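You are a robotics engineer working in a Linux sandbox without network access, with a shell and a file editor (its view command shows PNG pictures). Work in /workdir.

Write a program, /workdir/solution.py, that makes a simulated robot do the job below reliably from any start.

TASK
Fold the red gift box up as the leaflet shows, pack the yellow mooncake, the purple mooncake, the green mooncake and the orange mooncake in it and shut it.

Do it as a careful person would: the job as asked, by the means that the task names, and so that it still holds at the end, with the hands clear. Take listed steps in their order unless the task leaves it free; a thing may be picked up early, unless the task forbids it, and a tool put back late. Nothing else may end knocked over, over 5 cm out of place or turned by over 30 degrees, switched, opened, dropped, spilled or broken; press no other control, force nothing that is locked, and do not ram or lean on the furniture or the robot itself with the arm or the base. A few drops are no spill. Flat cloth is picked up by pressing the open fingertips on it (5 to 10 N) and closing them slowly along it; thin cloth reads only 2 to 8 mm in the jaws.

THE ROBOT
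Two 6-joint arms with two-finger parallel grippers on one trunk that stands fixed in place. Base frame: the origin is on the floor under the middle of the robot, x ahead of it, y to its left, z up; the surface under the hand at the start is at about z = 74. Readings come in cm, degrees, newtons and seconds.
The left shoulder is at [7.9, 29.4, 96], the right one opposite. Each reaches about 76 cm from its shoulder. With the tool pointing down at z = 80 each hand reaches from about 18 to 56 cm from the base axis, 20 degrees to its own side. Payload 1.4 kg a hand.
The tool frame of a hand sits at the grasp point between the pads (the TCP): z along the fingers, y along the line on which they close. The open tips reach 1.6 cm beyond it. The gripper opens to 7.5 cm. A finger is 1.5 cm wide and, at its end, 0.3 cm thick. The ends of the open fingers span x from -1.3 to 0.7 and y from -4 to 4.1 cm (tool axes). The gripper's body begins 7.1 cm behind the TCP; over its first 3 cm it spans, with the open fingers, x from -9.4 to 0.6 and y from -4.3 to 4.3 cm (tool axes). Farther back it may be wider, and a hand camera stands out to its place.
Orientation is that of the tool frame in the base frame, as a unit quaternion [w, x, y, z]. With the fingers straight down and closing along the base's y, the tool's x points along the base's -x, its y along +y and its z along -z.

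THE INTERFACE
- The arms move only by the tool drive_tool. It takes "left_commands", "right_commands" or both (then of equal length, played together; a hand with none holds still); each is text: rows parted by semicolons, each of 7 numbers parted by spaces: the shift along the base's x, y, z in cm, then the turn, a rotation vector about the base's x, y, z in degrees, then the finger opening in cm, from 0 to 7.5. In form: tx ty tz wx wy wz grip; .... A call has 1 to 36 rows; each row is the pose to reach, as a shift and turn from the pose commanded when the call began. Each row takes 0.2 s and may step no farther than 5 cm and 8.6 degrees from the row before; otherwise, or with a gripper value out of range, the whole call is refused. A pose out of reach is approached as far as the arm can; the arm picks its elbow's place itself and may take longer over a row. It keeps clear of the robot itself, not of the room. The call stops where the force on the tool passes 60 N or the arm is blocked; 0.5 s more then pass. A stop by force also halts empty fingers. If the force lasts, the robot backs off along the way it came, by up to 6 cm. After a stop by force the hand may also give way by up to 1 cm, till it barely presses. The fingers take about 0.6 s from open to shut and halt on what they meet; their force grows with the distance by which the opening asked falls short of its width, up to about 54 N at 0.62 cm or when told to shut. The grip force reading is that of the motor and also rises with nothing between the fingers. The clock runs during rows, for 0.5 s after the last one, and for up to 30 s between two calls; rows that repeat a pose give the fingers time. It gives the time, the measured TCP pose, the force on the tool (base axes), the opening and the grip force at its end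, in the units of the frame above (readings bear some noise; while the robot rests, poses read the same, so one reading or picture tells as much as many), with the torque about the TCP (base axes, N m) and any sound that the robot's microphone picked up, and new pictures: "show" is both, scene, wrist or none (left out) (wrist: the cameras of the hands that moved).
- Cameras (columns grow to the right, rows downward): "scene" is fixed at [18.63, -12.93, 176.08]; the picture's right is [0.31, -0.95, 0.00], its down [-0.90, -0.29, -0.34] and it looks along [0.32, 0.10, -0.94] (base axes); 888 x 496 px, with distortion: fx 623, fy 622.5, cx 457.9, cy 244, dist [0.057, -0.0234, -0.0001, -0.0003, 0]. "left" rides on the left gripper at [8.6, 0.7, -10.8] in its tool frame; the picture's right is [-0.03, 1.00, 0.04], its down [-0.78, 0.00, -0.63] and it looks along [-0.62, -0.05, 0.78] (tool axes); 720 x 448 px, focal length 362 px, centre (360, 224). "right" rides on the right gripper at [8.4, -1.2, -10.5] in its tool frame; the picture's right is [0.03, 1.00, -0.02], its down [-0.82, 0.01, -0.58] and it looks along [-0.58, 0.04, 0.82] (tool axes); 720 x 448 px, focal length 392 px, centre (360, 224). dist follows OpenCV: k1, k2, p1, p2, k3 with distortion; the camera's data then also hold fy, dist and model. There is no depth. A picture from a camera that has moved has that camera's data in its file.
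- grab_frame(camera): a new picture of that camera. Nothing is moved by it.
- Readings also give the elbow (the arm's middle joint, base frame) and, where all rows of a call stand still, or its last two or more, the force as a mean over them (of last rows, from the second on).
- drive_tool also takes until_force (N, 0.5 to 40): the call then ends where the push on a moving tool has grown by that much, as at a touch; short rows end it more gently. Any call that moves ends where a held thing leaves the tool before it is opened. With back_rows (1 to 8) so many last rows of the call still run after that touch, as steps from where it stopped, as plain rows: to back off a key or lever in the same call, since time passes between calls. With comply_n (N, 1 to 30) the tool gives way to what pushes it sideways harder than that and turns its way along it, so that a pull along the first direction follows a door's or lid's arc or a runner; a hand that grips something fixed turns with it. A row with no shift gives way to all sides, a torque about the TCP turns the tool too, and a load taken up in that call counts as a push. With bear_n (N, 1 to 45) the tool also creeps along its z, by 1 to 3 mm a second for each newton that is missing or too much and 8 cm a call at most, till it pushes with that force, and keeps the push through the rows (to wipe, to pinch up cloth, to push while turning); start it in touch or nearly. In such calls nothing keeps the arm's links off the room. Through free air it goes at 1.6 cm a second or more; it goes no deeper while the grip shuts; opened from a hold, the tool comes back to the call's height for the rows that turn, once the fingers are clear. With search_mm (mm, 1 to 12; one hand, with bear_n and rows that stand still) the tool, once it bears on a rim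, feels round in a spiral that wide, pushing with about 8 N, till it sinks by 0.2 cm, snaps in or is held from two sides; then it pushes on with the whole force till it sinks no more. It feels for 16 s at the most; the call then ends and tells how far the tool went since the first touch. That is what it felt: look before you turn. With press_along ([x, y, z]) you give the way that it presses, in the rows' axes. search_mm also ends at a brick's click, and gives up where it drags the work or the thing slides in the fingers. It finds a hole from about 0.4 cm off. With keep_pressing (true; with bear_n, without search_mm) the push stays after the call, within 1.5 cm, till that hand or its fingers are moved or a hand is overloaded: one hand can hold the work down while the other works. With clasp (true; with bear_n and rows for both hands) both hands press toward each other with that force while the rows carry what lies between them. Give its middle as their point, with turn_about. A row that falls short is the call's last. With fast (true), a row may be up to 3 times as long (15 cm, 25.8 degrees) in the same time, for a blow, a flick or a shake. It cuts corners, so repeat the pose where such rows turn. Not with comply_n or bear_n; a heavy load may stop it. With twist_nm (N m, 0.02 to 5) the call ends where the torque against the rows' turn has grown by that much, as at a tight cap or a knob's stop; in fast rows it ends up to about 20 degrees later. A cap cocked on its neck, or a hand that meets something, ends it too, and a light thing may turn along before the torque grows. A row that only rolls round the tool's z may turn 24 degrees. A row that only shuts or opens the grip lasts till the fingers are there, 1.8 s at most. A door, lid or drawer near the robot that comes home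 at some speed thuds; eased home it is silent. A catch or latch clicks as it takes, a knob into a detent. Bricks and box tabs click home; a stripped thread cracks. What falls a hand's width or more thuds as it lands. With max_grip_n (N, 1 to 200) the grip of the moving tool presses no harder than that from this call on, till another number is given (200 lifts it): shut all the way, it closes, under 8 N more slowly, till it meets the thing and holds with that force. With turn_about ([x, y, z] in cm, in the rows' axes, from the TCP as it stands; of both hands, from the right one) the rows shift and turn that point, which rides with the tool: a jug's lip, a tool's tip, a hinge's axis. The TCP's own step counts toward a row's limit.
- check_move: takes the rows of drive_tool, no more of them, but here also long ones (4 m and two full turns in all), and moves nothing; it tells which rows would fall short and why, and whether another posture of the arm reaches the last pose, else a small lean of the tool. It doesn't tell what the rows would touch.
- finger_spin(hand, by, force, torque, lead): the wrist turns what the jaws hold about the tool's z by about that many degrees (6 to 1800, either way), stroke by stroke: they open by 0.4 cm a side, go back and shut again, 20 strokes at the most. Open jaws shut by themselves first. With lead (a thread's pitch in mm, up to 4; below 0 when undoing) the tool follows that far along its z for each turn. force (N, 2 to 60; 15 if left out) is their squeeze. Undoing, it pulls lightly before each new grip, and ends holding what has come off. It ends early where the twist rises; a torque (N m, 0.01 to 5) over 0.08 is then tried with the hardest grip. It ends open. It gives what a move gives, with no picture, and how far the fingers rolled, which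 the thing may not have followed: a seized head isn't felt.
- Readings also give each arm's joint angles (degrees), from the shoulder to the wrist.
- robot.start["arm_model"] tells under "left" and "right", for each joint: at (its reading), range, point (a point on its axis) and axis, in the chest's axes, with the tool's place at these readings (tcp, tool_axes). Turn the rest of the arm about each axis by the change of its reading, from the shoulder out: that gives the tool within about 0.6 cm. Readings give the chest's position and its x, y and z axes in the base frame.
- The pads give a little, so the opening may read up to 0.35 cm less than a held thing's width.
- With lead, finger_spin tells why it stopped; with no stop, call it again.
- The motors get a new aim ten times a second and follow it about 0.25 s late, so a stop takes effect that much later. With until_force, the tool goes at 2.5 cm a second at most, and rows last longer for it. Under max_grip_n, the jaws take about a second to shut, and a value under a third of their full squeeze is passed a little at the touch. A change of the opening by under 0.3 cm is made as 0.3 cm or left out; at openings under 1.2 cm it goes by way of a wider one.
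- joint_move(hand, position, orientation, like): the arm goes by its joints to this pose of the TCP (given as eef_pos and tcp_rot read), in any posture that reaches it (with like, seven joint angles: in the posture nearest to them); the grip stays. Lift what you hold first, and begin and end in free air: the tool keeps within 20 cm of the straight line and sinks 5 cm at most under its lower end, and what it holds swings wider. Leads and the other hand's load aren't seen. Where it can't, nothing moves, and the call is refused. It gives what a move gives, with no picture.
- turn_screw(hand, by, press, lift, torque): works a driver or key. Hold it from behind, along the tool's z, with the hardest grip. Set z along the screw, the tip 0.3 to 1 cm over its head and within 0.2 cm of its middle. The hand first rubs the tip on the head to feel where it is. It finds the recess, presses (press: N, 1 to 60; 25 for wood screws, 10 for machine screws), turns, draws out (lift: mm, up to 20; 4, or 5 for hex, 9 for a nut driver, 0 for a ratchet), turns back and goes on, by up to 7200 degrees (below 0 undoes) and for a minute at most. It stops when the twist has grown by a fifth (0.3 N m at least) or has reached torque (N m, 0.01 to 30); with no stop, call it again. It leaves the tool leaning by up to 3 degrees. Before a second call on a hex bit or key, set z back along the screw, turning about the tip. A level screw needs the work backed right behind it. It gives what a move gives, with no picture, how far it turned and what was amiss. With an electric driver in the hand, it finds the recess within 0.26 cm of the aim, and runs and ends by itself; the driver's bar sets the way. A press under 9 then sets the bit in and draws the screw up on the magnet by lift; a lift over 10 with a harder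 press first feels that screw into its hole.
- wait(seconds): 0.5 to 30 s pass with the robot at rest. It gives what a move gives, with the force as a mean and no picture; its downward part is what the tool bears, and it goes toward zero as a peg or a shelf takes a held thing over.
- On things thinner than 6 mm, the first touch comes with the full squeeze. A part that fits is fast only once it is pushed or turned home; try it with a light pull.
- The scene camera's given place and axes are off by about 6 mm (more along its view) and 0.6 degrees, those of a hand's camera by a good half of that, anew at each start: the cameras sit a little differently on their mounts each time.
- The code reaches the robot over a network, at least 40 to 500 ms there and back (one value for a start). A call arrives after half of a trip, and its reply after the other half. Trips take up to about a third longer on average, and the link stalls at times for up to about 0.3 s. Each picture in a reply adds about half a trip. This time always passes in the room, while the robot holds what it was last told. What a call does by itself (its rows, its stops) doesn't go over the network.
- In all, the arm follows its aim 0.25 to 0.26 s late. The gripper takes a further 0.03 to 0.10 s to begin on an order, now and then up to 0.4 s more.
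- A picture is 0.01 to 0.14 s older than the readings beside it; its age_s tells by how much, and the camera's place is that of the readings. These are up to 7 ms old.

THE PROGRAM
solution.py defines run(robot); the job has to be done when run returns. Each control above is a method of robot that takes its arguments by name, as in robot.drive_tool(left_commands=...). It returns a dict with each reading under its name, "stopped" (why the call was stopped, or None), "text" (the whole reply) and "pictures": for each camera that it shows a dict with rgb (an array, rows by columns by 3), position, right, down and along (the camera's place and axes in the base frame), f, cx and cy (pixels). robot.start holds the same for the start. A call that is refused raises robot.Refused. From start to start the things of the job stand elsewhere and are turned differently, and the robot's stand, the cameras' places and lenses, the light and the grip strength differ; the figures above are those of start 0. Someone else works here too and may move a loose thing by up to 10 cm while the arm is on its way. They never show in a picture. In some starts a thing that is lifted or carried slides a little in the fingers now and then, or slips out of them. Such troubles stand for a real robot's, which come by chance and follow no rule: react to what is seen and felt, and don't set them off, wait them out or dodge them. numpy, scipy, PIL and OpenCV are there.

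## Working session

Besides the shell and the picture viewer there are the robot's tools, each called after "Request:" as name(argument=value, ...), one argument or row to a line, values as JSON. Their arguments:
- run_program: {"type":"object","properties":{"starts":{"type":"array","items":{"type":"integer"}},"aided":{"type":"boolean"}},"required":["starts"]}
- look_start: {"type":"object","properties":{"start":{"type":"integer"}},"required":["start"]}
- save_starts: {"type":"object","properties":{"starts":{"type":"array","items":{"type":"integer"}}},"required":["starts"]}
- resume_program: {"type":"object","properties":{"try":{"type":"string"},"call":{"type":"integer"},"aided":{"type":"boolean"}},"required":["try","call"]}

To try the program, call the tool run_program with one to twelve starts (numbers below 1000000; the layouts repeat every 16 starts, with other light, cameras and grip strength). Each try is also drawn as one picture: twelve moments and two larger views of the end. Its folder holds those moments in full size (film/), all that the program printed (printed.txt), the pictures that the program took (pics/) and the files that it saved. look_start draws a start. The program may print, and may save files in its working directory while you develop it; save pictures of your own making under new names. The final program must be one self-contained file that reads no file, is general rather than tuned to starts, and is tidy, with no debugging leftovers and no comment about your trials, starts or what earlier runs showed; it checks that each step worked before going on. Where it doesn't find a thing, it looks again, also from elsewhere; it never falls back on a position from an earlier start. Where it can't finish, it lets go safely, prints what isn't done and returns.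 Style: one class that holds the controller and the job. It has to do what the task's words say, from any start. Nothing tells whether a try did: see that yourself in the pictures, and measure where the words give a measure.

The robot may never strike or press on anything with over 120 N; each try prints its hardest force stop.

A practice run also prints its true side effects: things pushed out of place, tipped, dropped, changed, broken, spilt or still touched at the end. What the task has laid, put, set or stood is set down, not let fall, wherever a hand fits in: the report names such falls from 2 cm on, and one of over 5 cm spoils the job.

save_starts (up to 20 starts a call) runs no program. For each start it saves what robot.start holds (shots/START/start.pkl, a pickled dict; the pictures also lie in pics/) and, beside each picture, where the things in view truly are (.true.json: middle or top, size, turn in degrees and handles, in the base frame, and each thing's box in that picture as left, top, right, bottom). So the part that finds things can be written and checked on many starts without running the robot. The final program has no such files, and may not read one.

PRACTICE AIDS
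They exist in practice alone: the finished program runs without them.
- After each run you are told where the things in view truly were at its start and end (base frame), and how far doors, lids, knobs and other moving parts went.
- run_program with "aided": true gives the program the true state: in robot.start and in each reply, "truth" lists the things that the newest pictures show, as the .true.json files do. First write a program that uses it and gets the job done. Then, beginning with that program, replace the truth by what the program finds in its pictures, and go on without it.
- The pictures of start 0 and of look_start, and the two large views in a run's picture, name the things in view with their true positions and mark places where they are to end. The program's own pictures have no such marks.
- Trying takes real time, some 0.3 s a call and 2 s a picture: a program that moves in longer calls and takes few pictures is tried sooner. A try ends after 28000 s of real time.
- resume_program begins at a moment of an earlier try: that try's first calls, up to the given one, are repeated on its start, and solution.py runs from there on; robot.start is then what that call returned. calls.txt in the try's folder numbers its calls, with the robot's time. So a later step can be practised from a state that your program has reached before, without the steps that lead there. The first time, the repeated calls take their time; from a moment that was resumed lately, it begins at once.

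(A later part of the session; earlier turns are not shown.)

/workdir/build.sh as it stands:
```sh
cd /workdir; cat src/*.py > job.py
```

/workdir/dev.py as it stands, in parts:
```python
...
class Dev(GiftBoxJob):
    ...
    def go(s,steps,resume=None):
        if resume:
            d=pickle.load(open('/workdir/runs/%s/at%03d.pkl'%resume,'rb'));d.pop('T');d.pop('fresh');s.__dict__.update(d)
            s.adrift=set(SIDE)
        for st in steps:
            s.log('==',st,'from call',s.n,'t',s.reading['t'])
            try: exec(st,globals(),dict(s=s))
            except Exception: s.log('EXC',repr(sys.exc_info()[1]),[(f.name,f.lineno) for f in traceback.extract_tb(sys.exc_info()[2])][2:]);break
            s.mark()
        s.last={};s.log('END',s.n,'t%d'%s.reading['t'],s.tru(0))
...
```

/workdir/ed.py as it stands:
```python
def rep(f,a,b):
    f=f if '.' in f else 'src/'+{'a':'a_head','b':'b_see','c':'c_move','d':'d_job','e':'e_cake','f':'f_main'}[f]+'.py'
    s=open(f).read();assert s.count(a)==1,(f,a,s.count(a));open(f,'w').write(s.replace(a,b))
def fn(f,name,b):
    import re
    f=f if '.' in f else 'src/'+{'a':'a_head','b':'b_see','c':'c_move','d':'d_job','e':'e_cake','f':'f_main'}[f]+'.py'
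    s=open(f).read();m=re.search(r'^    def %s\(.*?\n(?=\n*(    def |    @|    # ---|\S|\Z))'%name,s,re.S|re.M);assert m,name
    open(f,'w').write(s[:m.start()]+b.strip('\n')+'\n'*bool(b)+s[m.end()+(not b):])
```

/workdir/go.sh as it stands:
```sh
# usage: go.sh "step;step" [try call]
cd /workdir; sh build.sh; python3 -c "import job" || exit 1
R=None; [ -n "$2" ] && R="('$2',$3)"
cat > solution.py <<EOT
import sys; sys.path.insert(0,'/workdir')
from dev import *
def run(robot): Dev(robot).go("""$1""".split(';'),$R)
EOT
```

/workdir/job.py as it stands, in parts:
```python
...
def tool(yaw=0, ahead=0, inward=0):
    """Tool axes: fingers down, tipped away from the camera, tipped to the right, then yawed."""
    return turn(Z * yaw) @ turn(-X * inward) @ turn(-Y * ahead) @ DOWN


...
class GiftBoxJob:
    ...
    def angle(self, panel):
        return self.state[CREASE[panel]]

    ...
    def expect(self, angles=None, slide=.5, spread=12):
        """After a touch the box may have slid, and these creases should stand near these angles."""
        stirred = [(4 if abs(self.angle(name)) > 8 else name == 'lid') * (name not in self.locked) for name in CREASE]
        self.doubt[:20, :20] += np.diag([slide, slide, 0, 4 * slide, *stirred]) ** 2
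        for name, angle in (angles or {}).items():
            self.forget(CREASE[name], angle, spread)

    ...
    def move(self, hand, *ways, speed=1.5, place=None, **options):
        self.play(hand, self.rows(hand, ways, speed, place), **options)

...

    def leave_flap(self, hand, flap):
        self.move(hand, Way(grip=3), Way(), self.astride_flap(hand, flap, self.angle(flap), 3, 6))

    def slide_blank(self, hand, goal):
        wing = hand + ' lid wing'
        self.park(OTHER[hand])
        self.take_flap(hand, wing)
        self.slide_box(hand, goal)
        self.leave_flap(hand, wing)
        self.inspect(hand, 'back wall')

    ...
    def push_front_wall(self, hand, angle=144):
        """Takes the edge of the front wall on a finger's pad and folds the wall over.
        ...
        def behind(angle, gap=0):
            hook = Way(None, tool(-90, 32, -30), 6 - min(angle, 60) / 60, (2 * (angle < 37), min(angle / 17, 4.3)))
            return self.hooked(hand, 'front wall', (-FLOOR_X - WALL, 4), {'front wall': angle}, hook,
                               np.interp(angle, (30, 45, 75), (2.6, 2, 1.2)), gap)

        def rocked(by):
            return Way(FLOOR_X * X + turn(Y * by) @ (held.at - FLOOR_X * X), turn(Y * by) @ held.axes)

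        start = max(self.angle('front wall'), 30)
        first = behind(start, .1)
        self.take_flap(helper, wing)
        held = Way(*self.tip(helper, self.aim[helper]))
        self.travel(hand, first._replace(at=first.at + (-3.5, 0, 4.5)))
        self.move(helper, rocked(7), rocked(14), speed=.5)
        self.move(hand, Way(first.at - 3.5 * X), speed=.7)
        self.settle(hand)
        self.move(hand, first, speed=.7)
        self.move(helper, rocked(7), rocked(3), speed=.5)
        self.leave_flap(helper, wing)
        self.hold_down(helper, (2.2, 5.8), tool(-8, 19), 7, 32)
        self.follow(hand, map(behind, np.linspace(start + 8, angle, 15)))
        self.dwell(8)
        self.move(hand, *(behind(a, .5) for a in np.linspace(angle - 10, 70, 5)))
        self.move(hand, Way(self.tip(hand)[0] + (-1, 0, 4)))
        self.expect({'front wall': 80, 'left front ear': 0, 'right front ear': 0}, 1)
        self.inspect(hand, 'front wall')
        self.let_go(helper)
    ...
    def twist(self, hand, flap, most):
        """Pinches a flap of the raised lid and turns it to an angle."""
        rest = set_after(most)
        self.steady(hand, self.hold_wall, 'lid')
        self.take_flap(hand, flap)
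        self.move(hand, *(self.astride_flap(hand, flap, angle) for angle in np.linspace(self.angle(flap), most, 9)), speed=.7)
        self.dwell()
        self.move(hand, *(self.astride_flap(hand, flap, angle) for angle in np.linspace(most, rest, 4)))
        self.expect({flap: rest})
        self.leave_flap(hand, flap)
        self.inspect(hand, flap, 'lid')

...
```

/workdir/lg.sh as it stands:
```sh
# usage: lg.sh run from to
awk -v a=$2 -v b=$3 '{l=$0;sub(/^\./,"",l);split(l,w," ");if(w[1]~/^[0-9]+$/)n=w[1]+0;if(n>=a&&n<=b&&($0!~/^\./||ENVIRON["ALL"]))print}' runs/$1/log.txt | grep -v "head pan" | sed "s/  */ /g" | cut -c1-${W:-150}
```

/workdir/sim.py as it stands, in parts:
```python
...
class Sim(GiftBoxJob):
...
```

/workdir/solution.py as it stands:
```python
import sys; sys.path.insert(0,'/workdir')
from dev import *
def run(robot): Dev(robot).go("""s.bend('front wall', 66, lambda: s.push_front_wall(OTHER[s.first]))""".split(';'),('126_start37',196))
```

Request:
resume_program(
  try="126_start37",
  call=196,
  aided=true,
)

```text
start 37: the program ran to its end; ended at 318 s after 0 calls; force stops 0; side effects: moon box is still touched; picture: runs/128_start37/film.png
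truly, at the start (base frame, cm): red gift box middle [32.4, -5.8, 75.0], turned -108.0 degrees; yellow mooncake middle [38.5, 33.1, 76.0], turned -167.0 degrees; red gift box inside top [32.7, -5.9, 75.1], turned -108.0 degrees; purple mooncake middle [34.0, -49.9, 76.0], turned 70.0 degrees; green mooncake middle [47.4, -32.9, 76.0], turned -75.0 degrees; orange mooncake middle [50.1, 15.8, 76.0], turned 141.0 degrees; red gift box left front ear middle [27.2, 8.9, 75.0], turned to -0.0 degrees (shut 90.0, open 0.0); red gift box right wall top middle [27.2, -21.5, 75.0], turned to 0.0 degrees (shut 90.0, open 0.0); red gift box right back ear middle [37.5, -20.5, 75.0], turned to 0.0 degrees (shut 90.0, open 0.0); red gift box right inner wall middle [26.2, -24.7, 75.0], turned to 0.0 degrees (shut 90.0, open 0.0); red gift box right outer wall middle [28.3, -18.2, 75.0], turned to 0.0 degrees (shut 90.0, open 0.0); red gift box front wall middle [23.3, -2.9, 75.0], turned to 0.0 degrees (shut 90.0, open 0.0); red gift box left outer wall middle [36.4, 6.5, 75.0], turned to 0.0 degrees (shut 90.0, open 0.0); red gift box left wall top middle [37.5, 9.9, 75.0], turned to 0.0 degrees (shut 90.0, open 0.0); red gift box left inner wall middle [38.5, 13.1, 75.0], turned to 0.0 degrees (shut 90.0, open 0.0); red gift box right lid wing middle [47.1, -22.2, 75.0], turned to 0.0 degrees (shut 90.0, open 0.0)
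truly, at the end (base frame, cm): red gift box middle [44.2, -0.5, 75.0], turned -94.0 degrees; yellow mooncake middle [38.5, 33.1, 76.0], turned -167.0 degrees; red gift box inside top [44.6, -0.5, 75.1], turned -94.0 degrees; purple mooncake middle [34.0, -49.9, 76.0], turned 70.0 degrees; green mooncake middle [47.0, -41.7, 76.0], turned -109.0 degrees; orange mooncake middle [49.2, 40.2, 76.0], turned 105.0 degrees; red gift box front wall middle [34.7, 0.2, 75.0], turned to 0.0 degrees (shut 90.0, open 0.0); red gift box right outer wall middle [43.4, -13.4, 75.0], turned to 0.3 degrees (shut 90.0, open 0.0); red gift box right front ear middle [34.0, -12.2, 75.0], turned to 0.5 degrees (shut 90.0, open 0.0); red gift box left lid wing middle [56.2, 9.6, 86.7], turned to 26.5 degrees (shut 90.0, open 0.0); red gift box back wall middle [52.1, -1.0, 77.8], turned to 62.7 degrees (shut 90.0, open 0.0); red gift box right wall top middle [43.1, -16.9, 75.0], turned to 0.1 degrees (shut 90.0, open 0.0); red gift box right back ear middle [51.2, -13.3, 77.7], turned to 0.0 degrees (shut 90.0, open 0.0); red gift box lid middle [56.4, -1.3, 86.1], turned to 0.1 degrees (shut 90.0, open 0.0); red gift box tuck flap middle [60.5, -1.6, 94.1], turned to 0.1 degrees (shut 90.0, open 0.0); red gift box right inner wall middle [42.9, -20.3, 75.0], turned to 0.0 degrees (shut 90.0, open 0.0)
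truly, parts that move: red gift box left front ear turns from 90 (shut) to 0 (open) degrees: -0 at the start, -0 to -0 on the way, -0 at the end; red gift box right wall top turns from 90 (shut) to 0 (open) degrees: 0 at the start, 0 to 0.1 on the way, 0.1 at the end; red gift box right back ear turns from 90 (shut) to 0 (open) degrees: 0 at the start, 0 to 0 on the way, 0 at the end; red gift box right inner wall turns from 90 (shut) to 0 (open) degrees: 0 at the start, 0 to 0 on the way, 0 at the end; red gift box right outer wall turns from 90 (shut) to 0 (open) degrees: 0 at the start, 0 to 0.3 on the way, 0.3 at the end; red gift box front wall turns from 90 (shut) to 0 (open) degrees: 0 at the start, 0 to 0 on the way, 0 at the end; red gift box left outer wall turns from 90 (shut) to 0 (open) degrees: 0 at the start, 0 to 0 on the way, 0 at the end; red gift box left wall top turns from 90 (shut) to 0 (open) degrees: 0 at the start, 0 to 0 on the way, 0 at the end
```

```bash
cd /workdir && sh lg.sh $(ls runs | tail -1) 0 999 | head -60
```

```text
== s.bend('front wall', 66, lambda: s.push_front_wall(OTHER[s.first])) from call 196 t 318.1
-- fold the front wall 196 
EXC NameError("name 's' is not defined") [('bend', 1850), ('until', 92), ('until', 1827), ('act', 90), ('<lambda>', 1)]
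END 196 t318 box(44.2 -0.5 75.0 -4 t0) yel(38.5 33.1 76.0 -167 t0) pur(34.0 -49.9 76.0 70 t0) gre(47.0 -41.7 76.0 -109 t0) ora(49.2 40.2 76.0 105 t0) 
```

```bash
cd /workdir && sed -i 's/exec(st,globals(),dict(s=s))/exec(st,dict(globals(),s=s))/' dev.py
```

```text
(no output)
```

Request:
resume_program(
  try="126_start37",
  call=196,
  aided=true,
)

```text
start 37: the program ran to its end; ended at 521 s after 120 calls; force stops 0; side effects: none; picture: runs/129_start37/film.png
truly, at the start (base frame, cm): red gift box middle [32.4, -5.8, 75.0], turned -108.0 degrees; yellow mooncake middle [38.5, 33.1, 76.0], turned -167.0 degrees; red gift box inside top [32.7, -5.9, 75.1], turned -108.0 degrees; purple mooncake middle [34.0, -49.9, 76.0], turned 70.0 degrees; green mooncake middle [47.4, -32.9, 76.0], turned -75.0 degrees; orange mooncake middle [50.1, 15.8, 76.0], turned 141.0 degrees; red gift box left front ear middle [27.2, 8.9, 75.0], turned to -0.0 degrees (shut 90.0, open 0.0); red gift box right wall top middle [27.2, -21.5, 75.0], turned to 0.0 degrees (shut 90.0, open 0.0); red gift box right back ear middle [37.5, -20.5, 75.0], turned to 0.0 degrees (shut 90.0, open 0.0); red gift box right inner wall middle [26.2, -24.7, 75.0], turned to 0.0 degrees (shut 90.0, open 0.0); red gift box right outer wall middle [28.3, -18.2, 75.0], turned to 0.0 degrees (shut 90.0, open 0.0); red gift box front wall middle [23.3, -2.9, 75.0], turned to 0.0 degrees (shut 90.0, open 0.0); red gift box left outer wall middle [36.4, 6.5, 75.0], turned to 0.0 degrees (shut 90.0, open 0.0); red gift box left wall top middle [37.5, 9.9, 75.0], turned to 0.0 degrees (shut 90.0, open 0.0); red gift box left inner wall middle [38.5, 13.1, 75.0], turned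 to 0.0 degrees (shut 90.0, open 0.0); red gift box right lid wing middle [47.1, -22.2, 75.0], turned to 0.0 degrees (shut 90.0, open 0.0)
truly, at the end (base frame, cm): red gift box middle [46.0, -2.0, 75.0], turned -85.0 degrees; yellow mooncake middle [38.5, 33.1, 76.0], turned -167.0 degrees; red gift box inside top [46.4, -1.9, 75.1], turned -85.0 degrees; purple mooncake middle [34.0, -49.9, 76.0], turned 70.0 degrees; green mooncake middle [47.0, -41.7, 76.0], turned -109.0 degrees; orange mooncake middle [49.2, 40.2, 76.0], turned 105.0 degrees; red gift box left outer wall middle [44.8, 11.0, 75.0], turned to 0.7 degrees (shut 90.0, open 0.0); red gift box left back ear middle [52.7, 11.0, 77.6], turned to 1.2 degrees (shut 90.0, open 0.0); red gift box back wall middle [53.9, -1.3, 77.7], turned to 59.9 degrees (shut 90.0, open 0.0); red gift box left front ear middle [36.4, 9.6, 77.1], turned to 0.0 degrees (shut 90.0, open 0.0); red gift box front wall middle [37.4, -2.7, 77.2], turned to 45.1 degrees (shut 90.0, open 0.0); red gift box left wall top middle [44.6, 14.5, 75.0], turned to -0.1 degrees (shut 90.0, open 0.0); red gift box left lid wing middle [56.9, 9.9, 86.4], turned to 23.0 degrees (shut 90.0, open 0.0); red gift box lid middle [58.6, -0.9, 85.8], turned to 0.3 degrees (shut 90.0, open 0.0); red gift box left inner wall middle [44.3, 17.9, 75.1], turned to -0.0 degrees (shut 90.0, open 0.0); red gift box right front ear middle [38.5, -15.0, 77.1], turned to 0.5 degrees (shut 90.0, open 0.0)
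truly, parts that move: red gift box left front ear turns from 90 (shut) to 0 (open) degrees: -0 at the start, -0 to -0 on the way, 0 at the end; red gift box right wall top turns from 90 (shut) to 0 (open) degrees: 0 at the start, 0 to 0.1 on the way, 0.1 at the end; red gift box right back ear turns from 90 (shut) to 0 (open) degrees: 0 at the start, 0 to 0 on the way, 0 at the end; red gift box right inner wall turns from 90 (shut) to 0 (open) degrees: 0 at the start, 0 to 0 on the way, 0 at the end; red gift box right outer wall turns from 90 (shut) to 0 (open) degrees: 0 at the start, 0 to 1.3 on the way, 0.4 at the end; red gift box front wall turns from 90 (shut) to 0 (open) degrees: 0 at the start, 0 to 89 on the way, 45.1 at the end; red gift box left outer wall turns from 90 (shut) to 0 (open) degrees: 0 at the start, 0 to 0.7 on the way, 0.7 at the end; red gift box left wall top turns from 90 (shut) to 0 (open) degrees: 0 at the start, -0.1 to 0 on the way, -0.1 at the end
```

```bash
cd /workdir && sh lg.sh $(ls runs | tail -1) 0 999 | head -60
```

```text
== s.bend('front wall', 66, lambda: s.push_front_wall(OTHER[s.first])) from call 196 t 318.1
-- fold the front wall 196 
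 197 travel l 7.4,16.9,11.0 e -0.5,0.3,-0.5 w4.0 LIM34 
 199 take_flap l 10.2,11.2,10.5 e -0.0,-0.1,0.2 w4.0 
 200 settle l 10.5,11.2,10.4 e 0.2,-0.1,0.1 w4.0 
 201 settle l 10.6,11.3,10.5 e 0.4,0.0,0.2 w4.0 
 202 settle l 10.4,11.3,10.3 e 0.1,0.0,-0.0 w4.0 
 203 settle l 10.3,11.2,10.3 e 0.0,-0.0,-0.0 w4.0 
 204 squeeze l 10.1,11.2,10.3 e -0.2,-0.1,-0.0 w0.2 
 205 let_go r -5.5,4.6,7.0 e 0.4,0.0,0.6 w2.6 
 208 push_fron l 12.8,11.2,9.5 e 0.1,-0.1,0.4 w0.2 box(45.0 -0.7 75.8 -3 t5) bw=55
 209 push_fron r -12.1,4.0,2.0 e -0.3,0.0,-0.1 w5.5 
 210 settle r -11.7,3.9,2.2 e 0.2,-0.1,0.1 w5.5 
 211 settle r -11.5,3.7,2.4 e 0.3,-0.3,0.3 w5.5 
 212 settle r -11.7,3.6,2.4 e 0.2,-0.4,0.3 w5.5 
 213 settle r -11.9,4.0,2.1 e -0.1,0.0,-0.0 w5.5 
 214 push_fron r -8.9,3.7,1.8 e -0.5,-0.3,-0.3 w5.5 llw=24
 215 push_fron l 10.8,11.1,10.5 e 0.1,-0.2,0.4 w0.2 bw=64
 216 leave_fla l 8.0,16.8,11.7 e 0.1,0.2,0.2 w3.0 
 217 travel l 1.6,5.7,4.0 e -0.6,-0.1,-0.3 w7.0 bw=61
 218 hold_down l 1.2,5.7,-1.1 e -1.0,-0.1,-1.4 w7.0 box(45.3 -1.0 75.0 -1 t0) fw=8
 219 follow r -7.2,3.2,4.8 e 0.8,-0.8,1.6 w5.4 F2.2 fw=0
 220 follow r -7.0,3.2,5.3 e 0.7,-0.8,1.2 w5.0 F1.2 
 221 follow r -6.3,3.4,6.0 e 1.0,-0.6,1.2 w5.0 F1.1 
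 222 follow r -5.5,3.2,6.8 e 1.2,-0.8,1.4 w5.0 F1.6 
 223 follow r -4.9,3.4,7.5 e 1.4,-0.6,1.7 w5.0 F2.0 
 224 follow r -4.1,3.4,8.0 e 1.7,-0.6,1.8 w5.0 F2.3 
 225 follow r -3.4,3.4,8.4 e 1.7,-0.6,2.0 w5.0 F2.3 
 226 follow r -3.1,3.8,7.3 e 1.3,-0.2,0.8 w5.0 F2.3 
 227 follow r -2.4,3.9,7.3 e 1.3,-0.1,0.8 w5.0 F2.3 
 228 follow r -2.1,4.0,6.9 e 0.9,-0.0,0.5 w5.0 F2.3 
 229 follow r -1.7,4.2,6.4 e 0.7,0.2,0.2 w5.0 F2.3 
 230 follow r -1.2,4.2,5.9 e 0.6,0.2,0.0 w5.0 F2.3 
 231 follow r -0.5,4.1,5.7 e 0.8,0.1,0.2 w5.0 F2.3 
 232 follow r -0.4,4.4,4.9 e 0.3,0.4,-0.2 w5.0 F2.3 
 233 follow r -0.3,4.4,4.0 e -0.0,0.4,-0.6 w5.0 F2.3 
 235 push_fron r -7.0,4.0,5.8 e -0.3,-0.0,-0.0 w5.0 
 236 push_fron r -7.7,3.6,10.4 e 0.3,-0.4,0.6 w5.0 
 239 OBS rs 0.81 -0.7,-0.8,-0.3,-1.1 fw=3(0) bw=59 llw=25 0.7s
 240 let_go l 0.4,6.6,6.8 e -0.0,0.0,-0.1 w7.0 
-- fold the front wall 240 AGAIN1
 242 take_flap l 10.9,11.1,10.0 e -0.1,-0.2,-0.0 w4.0 
 243 settle l 11.2,11.3,10.3 e 0.2,0.0,0.3 w4.0 
 244 settle l 11.1,11.3,10.1 e 0.1,0.1,0.1 w4.0 
 245 settle l 10.9,11.3,9.9 e -0.1,-0.0,-0.1 w4.0 
 246 squeeze l 10.9,11.3,9.8 e -0.0,0.0,-0.2 w0.2 
 248 push_fron l 13.5,11.1,8.6 e 0.2,-0.2,0.0 w0.2 box(45.6 -1.4 76.1 0 t8) bw=55
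 249 push_fron r -11.9,4.3,2.1 e -0.1,0.3,-0.0 w5.4 box(45.2 -1.4 76.2 0 t9)
 250 settle r -11.7,3.9,2.1 e 0.1,-0.1,0.0 w5.4 
 251 settle r -11.8,3.7,2.2 e 0.1,-0.3,0.1 w5.4 
 252 settle r -11.8,3.9,2.1 e 0.1,-0.1,-0.1 w5.4 
 253 settle r -11.9,4.2,2.0 e -0.1,0.2,-0.1 w5.4 
 254 push_fron r -8.3,3.8,2.3 e 0.1,-0.2,0.2 w5.4 
 255 push_fron l 11.3,11.2,9.5 e -0.2,-0.1,-0.3 w0.2 box(44.8 -1.3 76.0 0 t8) bw=64
 256 leave_fla l 8.9,16.5,11.4 e 0.1,-0.2,0.0 w3.0 
 257 travel l 1.8,5.8,4.1 e -0.4,-0.0,-0.2 w7.0 bw=61
 258 hold_down l 1.5,5.9,-1.0 e -0.7,0.1,-1.3 w7.0 box(45.4 -1.5 75.0 1 t0) fw=8
 259 follow r -8.8,4.2,2.7 e -0.8,0.2,-0.5 w5.4 F2.2 fw=11
 260 follow r -5.4,2.6,7.1 e 2.4,-1.4,3.1 w5.3 F3.4 fw=0
 261 follow r -6.2,3.2,6.2 e 1.1,-0.8,1.4 w5.0 F1.1 
```

```bash
cd /workdir && python3 - <<'EOF'
from ed import *
fn('d','leave_flap','''
    def leave_flap(self, hand):
        at, axes = self.tip(hand, self.aim[hand])
        self.move(hand, Way(grip=3), Way(), Way(at - 6 * axes[:, 2]))
''')
rep('d',"self.leave_flap(hand, wing)","self.leave_flap(hand)")
rep('d',"self.leave_flap(helper, wing)","self.leave_flap(helper)")
rep('d',"""        self.expect({flap: rest})
        self.leave_flap(hand, flap)
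""","""        self.leave_flap(hand)
        self.expect({flap: rest})
""")
rep('d',"""            hook = Way(None, tool(-90, 32, -30), 6 - min(angle, 60) / 60, (2 * (angle < 37), min(angle / 17, 4.3)))
""","""            ahead, lean, grip, depth = (np.interp(angle, (32, 50, 75), values)
                                        for values in ((22, 26, 32), (44, 36, 30), (5.5, 5.2, 5), (3.3, 2.2, 1.2)))
            hook = Way(None, tool(-90, ahead, -lean), grip, (angle < 45, min(angle / 17, 4.3)))
""")
rep('d',""" hook,
                               np.interp(angle, (30, 45, 75), (2.6, 2, 1.2)), gap)""",""" hook, depth, gap)""")
rep('d',"max(self.angle('front wall'), 30)","max(self.angle('front wall'), 32)")
rep('d',"first.at + (-3.5, 0, 4.5)","first.at + (-4.5, 0, 3.5)")
rep('d',"first.at - 3.5 * X","first.at - 4.5 * X")
rep('d',"rocked(7), rocked(14), speed","rocked(10), rocked(20), speed")
rep('d',"rocked(7), rocked(3), speed","rocked(10), speed")
EOF
sh go.sh "s.push_front_wall(OTHER[s.first])" 126_start37 196; cat > t46.py <<'EOF'
from t23 import *
for p in ((41,-8.3,8),(44,0,0),(41,6,-9),(46,-4,-5),(40,0,0)):
    s=Sim((p[0],p[1],74,p[2]),bw=60,rlw=25);s.leaflet[0]=p[0]+21;s.push_front_wall('left');print(p,[w.replace('push_front_wall','') for w in s.warn if 'inspect' not in w and 'take_flap>travel' not in w])
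EOF
python3 t46.py | cut -c1-420
```

```text
(41, -8.3, 8) ['>travel l trunk:0.1', ' l trunk:-2.1', ' l trunk:-1.8', '>follow l  cmd:-0.2', '>follow l  cmd:-0.5', '>follow l  cmd:-0.7', '>follow l  cmd:-0.7', '>follow l  cmd:-0.7', '>follow l  cmd:-0.7', '>follow l  cmd:-0.6', '>follow l  cmd:-0.4', '>follow l  cmd:-0.2', ' l  cmd:-0.8', '>let_go r  cmd:-0.1']
(44, 0, 0) [' l trunk:0.3']
(41, 6, -9) ['>travel l trunk:0.0', ' l trunk:-1.0', ' l trunk:-0.4']
(46, -4, -5) []Traceback (most recent call last):
  File "/workdir/t46.py", line 3, in <module>
    s=Sim((p[0],p[1],74,p[2]),bw=60,rlw=25);s.leaflet[0]=p[0]+21;s.push_front_wall('left');print(p,[w.replace('push_front_wall','') for w in s.warn if 'inspect' not in w and 'take_flap>travel' not in w])
                                                                 ~~~~~~~~~~~~~~~~~^^^^^^^^
  File "/workdir/job.py", line 1294, in push_front_wall
    self.travel(hand, first._replace(at=first.at + (-4.5, 0, 3.5)))
    ~~~~~~~~~~~^^^^^^^^^^^^^^^^^^^^^^^^^^^^^^^^^^^^^^^^^^^^^^^^^^^^
  File "/workdir/job.py", line 961, in travel
    raise Unfinished(f'the {hand} hand has no free way')
job.Unfinished: the left hand has no free way
```

```bash
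cd /workdir && wc -l src/*.py && cat st.sh && cat go.sh && cat t46.py | head -80
```

```text
   312 src/a_head.py
   409 src/b_see.py
   244 src/c_move.py
   595 src/d_job.py
   252 src/e_cake.py
   186 src/f_main.py
  1998 total
S1="s.survey();s.make_room()";S2="s.fold_end_walls()";S3="s.fold_ears()";S4="s.fold_side_walls()";S5="s.pack_cakes()";S6="s.fold_lid_flaps()";S7="s.close_box()"
# usage: go.sh "step;step" [try call]
cd /workdir; sh build.sh; python3 -c "import job" || exit 1
R=None; [ -n "$2" ] && R="('$2',$3)"
cat > solution.py <<EOT
import sys; sys.path.insert(0,'/workdir')
from dev import *
def run(robot): Dev(robot).go("""$1""".split(';'),$R)
EOT
from t23 import *
for p in ((41,-8.3,8),(44,0,0),(41,6,-9),(46,-4,-5),(40,0,0)):
    s=Sim((p[0],p[1],74,p[2]),bw=60,rlw=25);s.leaflet[0]=p[0]+21;s.push_front_wall('left');print(p,[w.replace('push_front_wall','') for w in s.warn if 'inspect' not in w and 'take_flap>travel' not in w])
```

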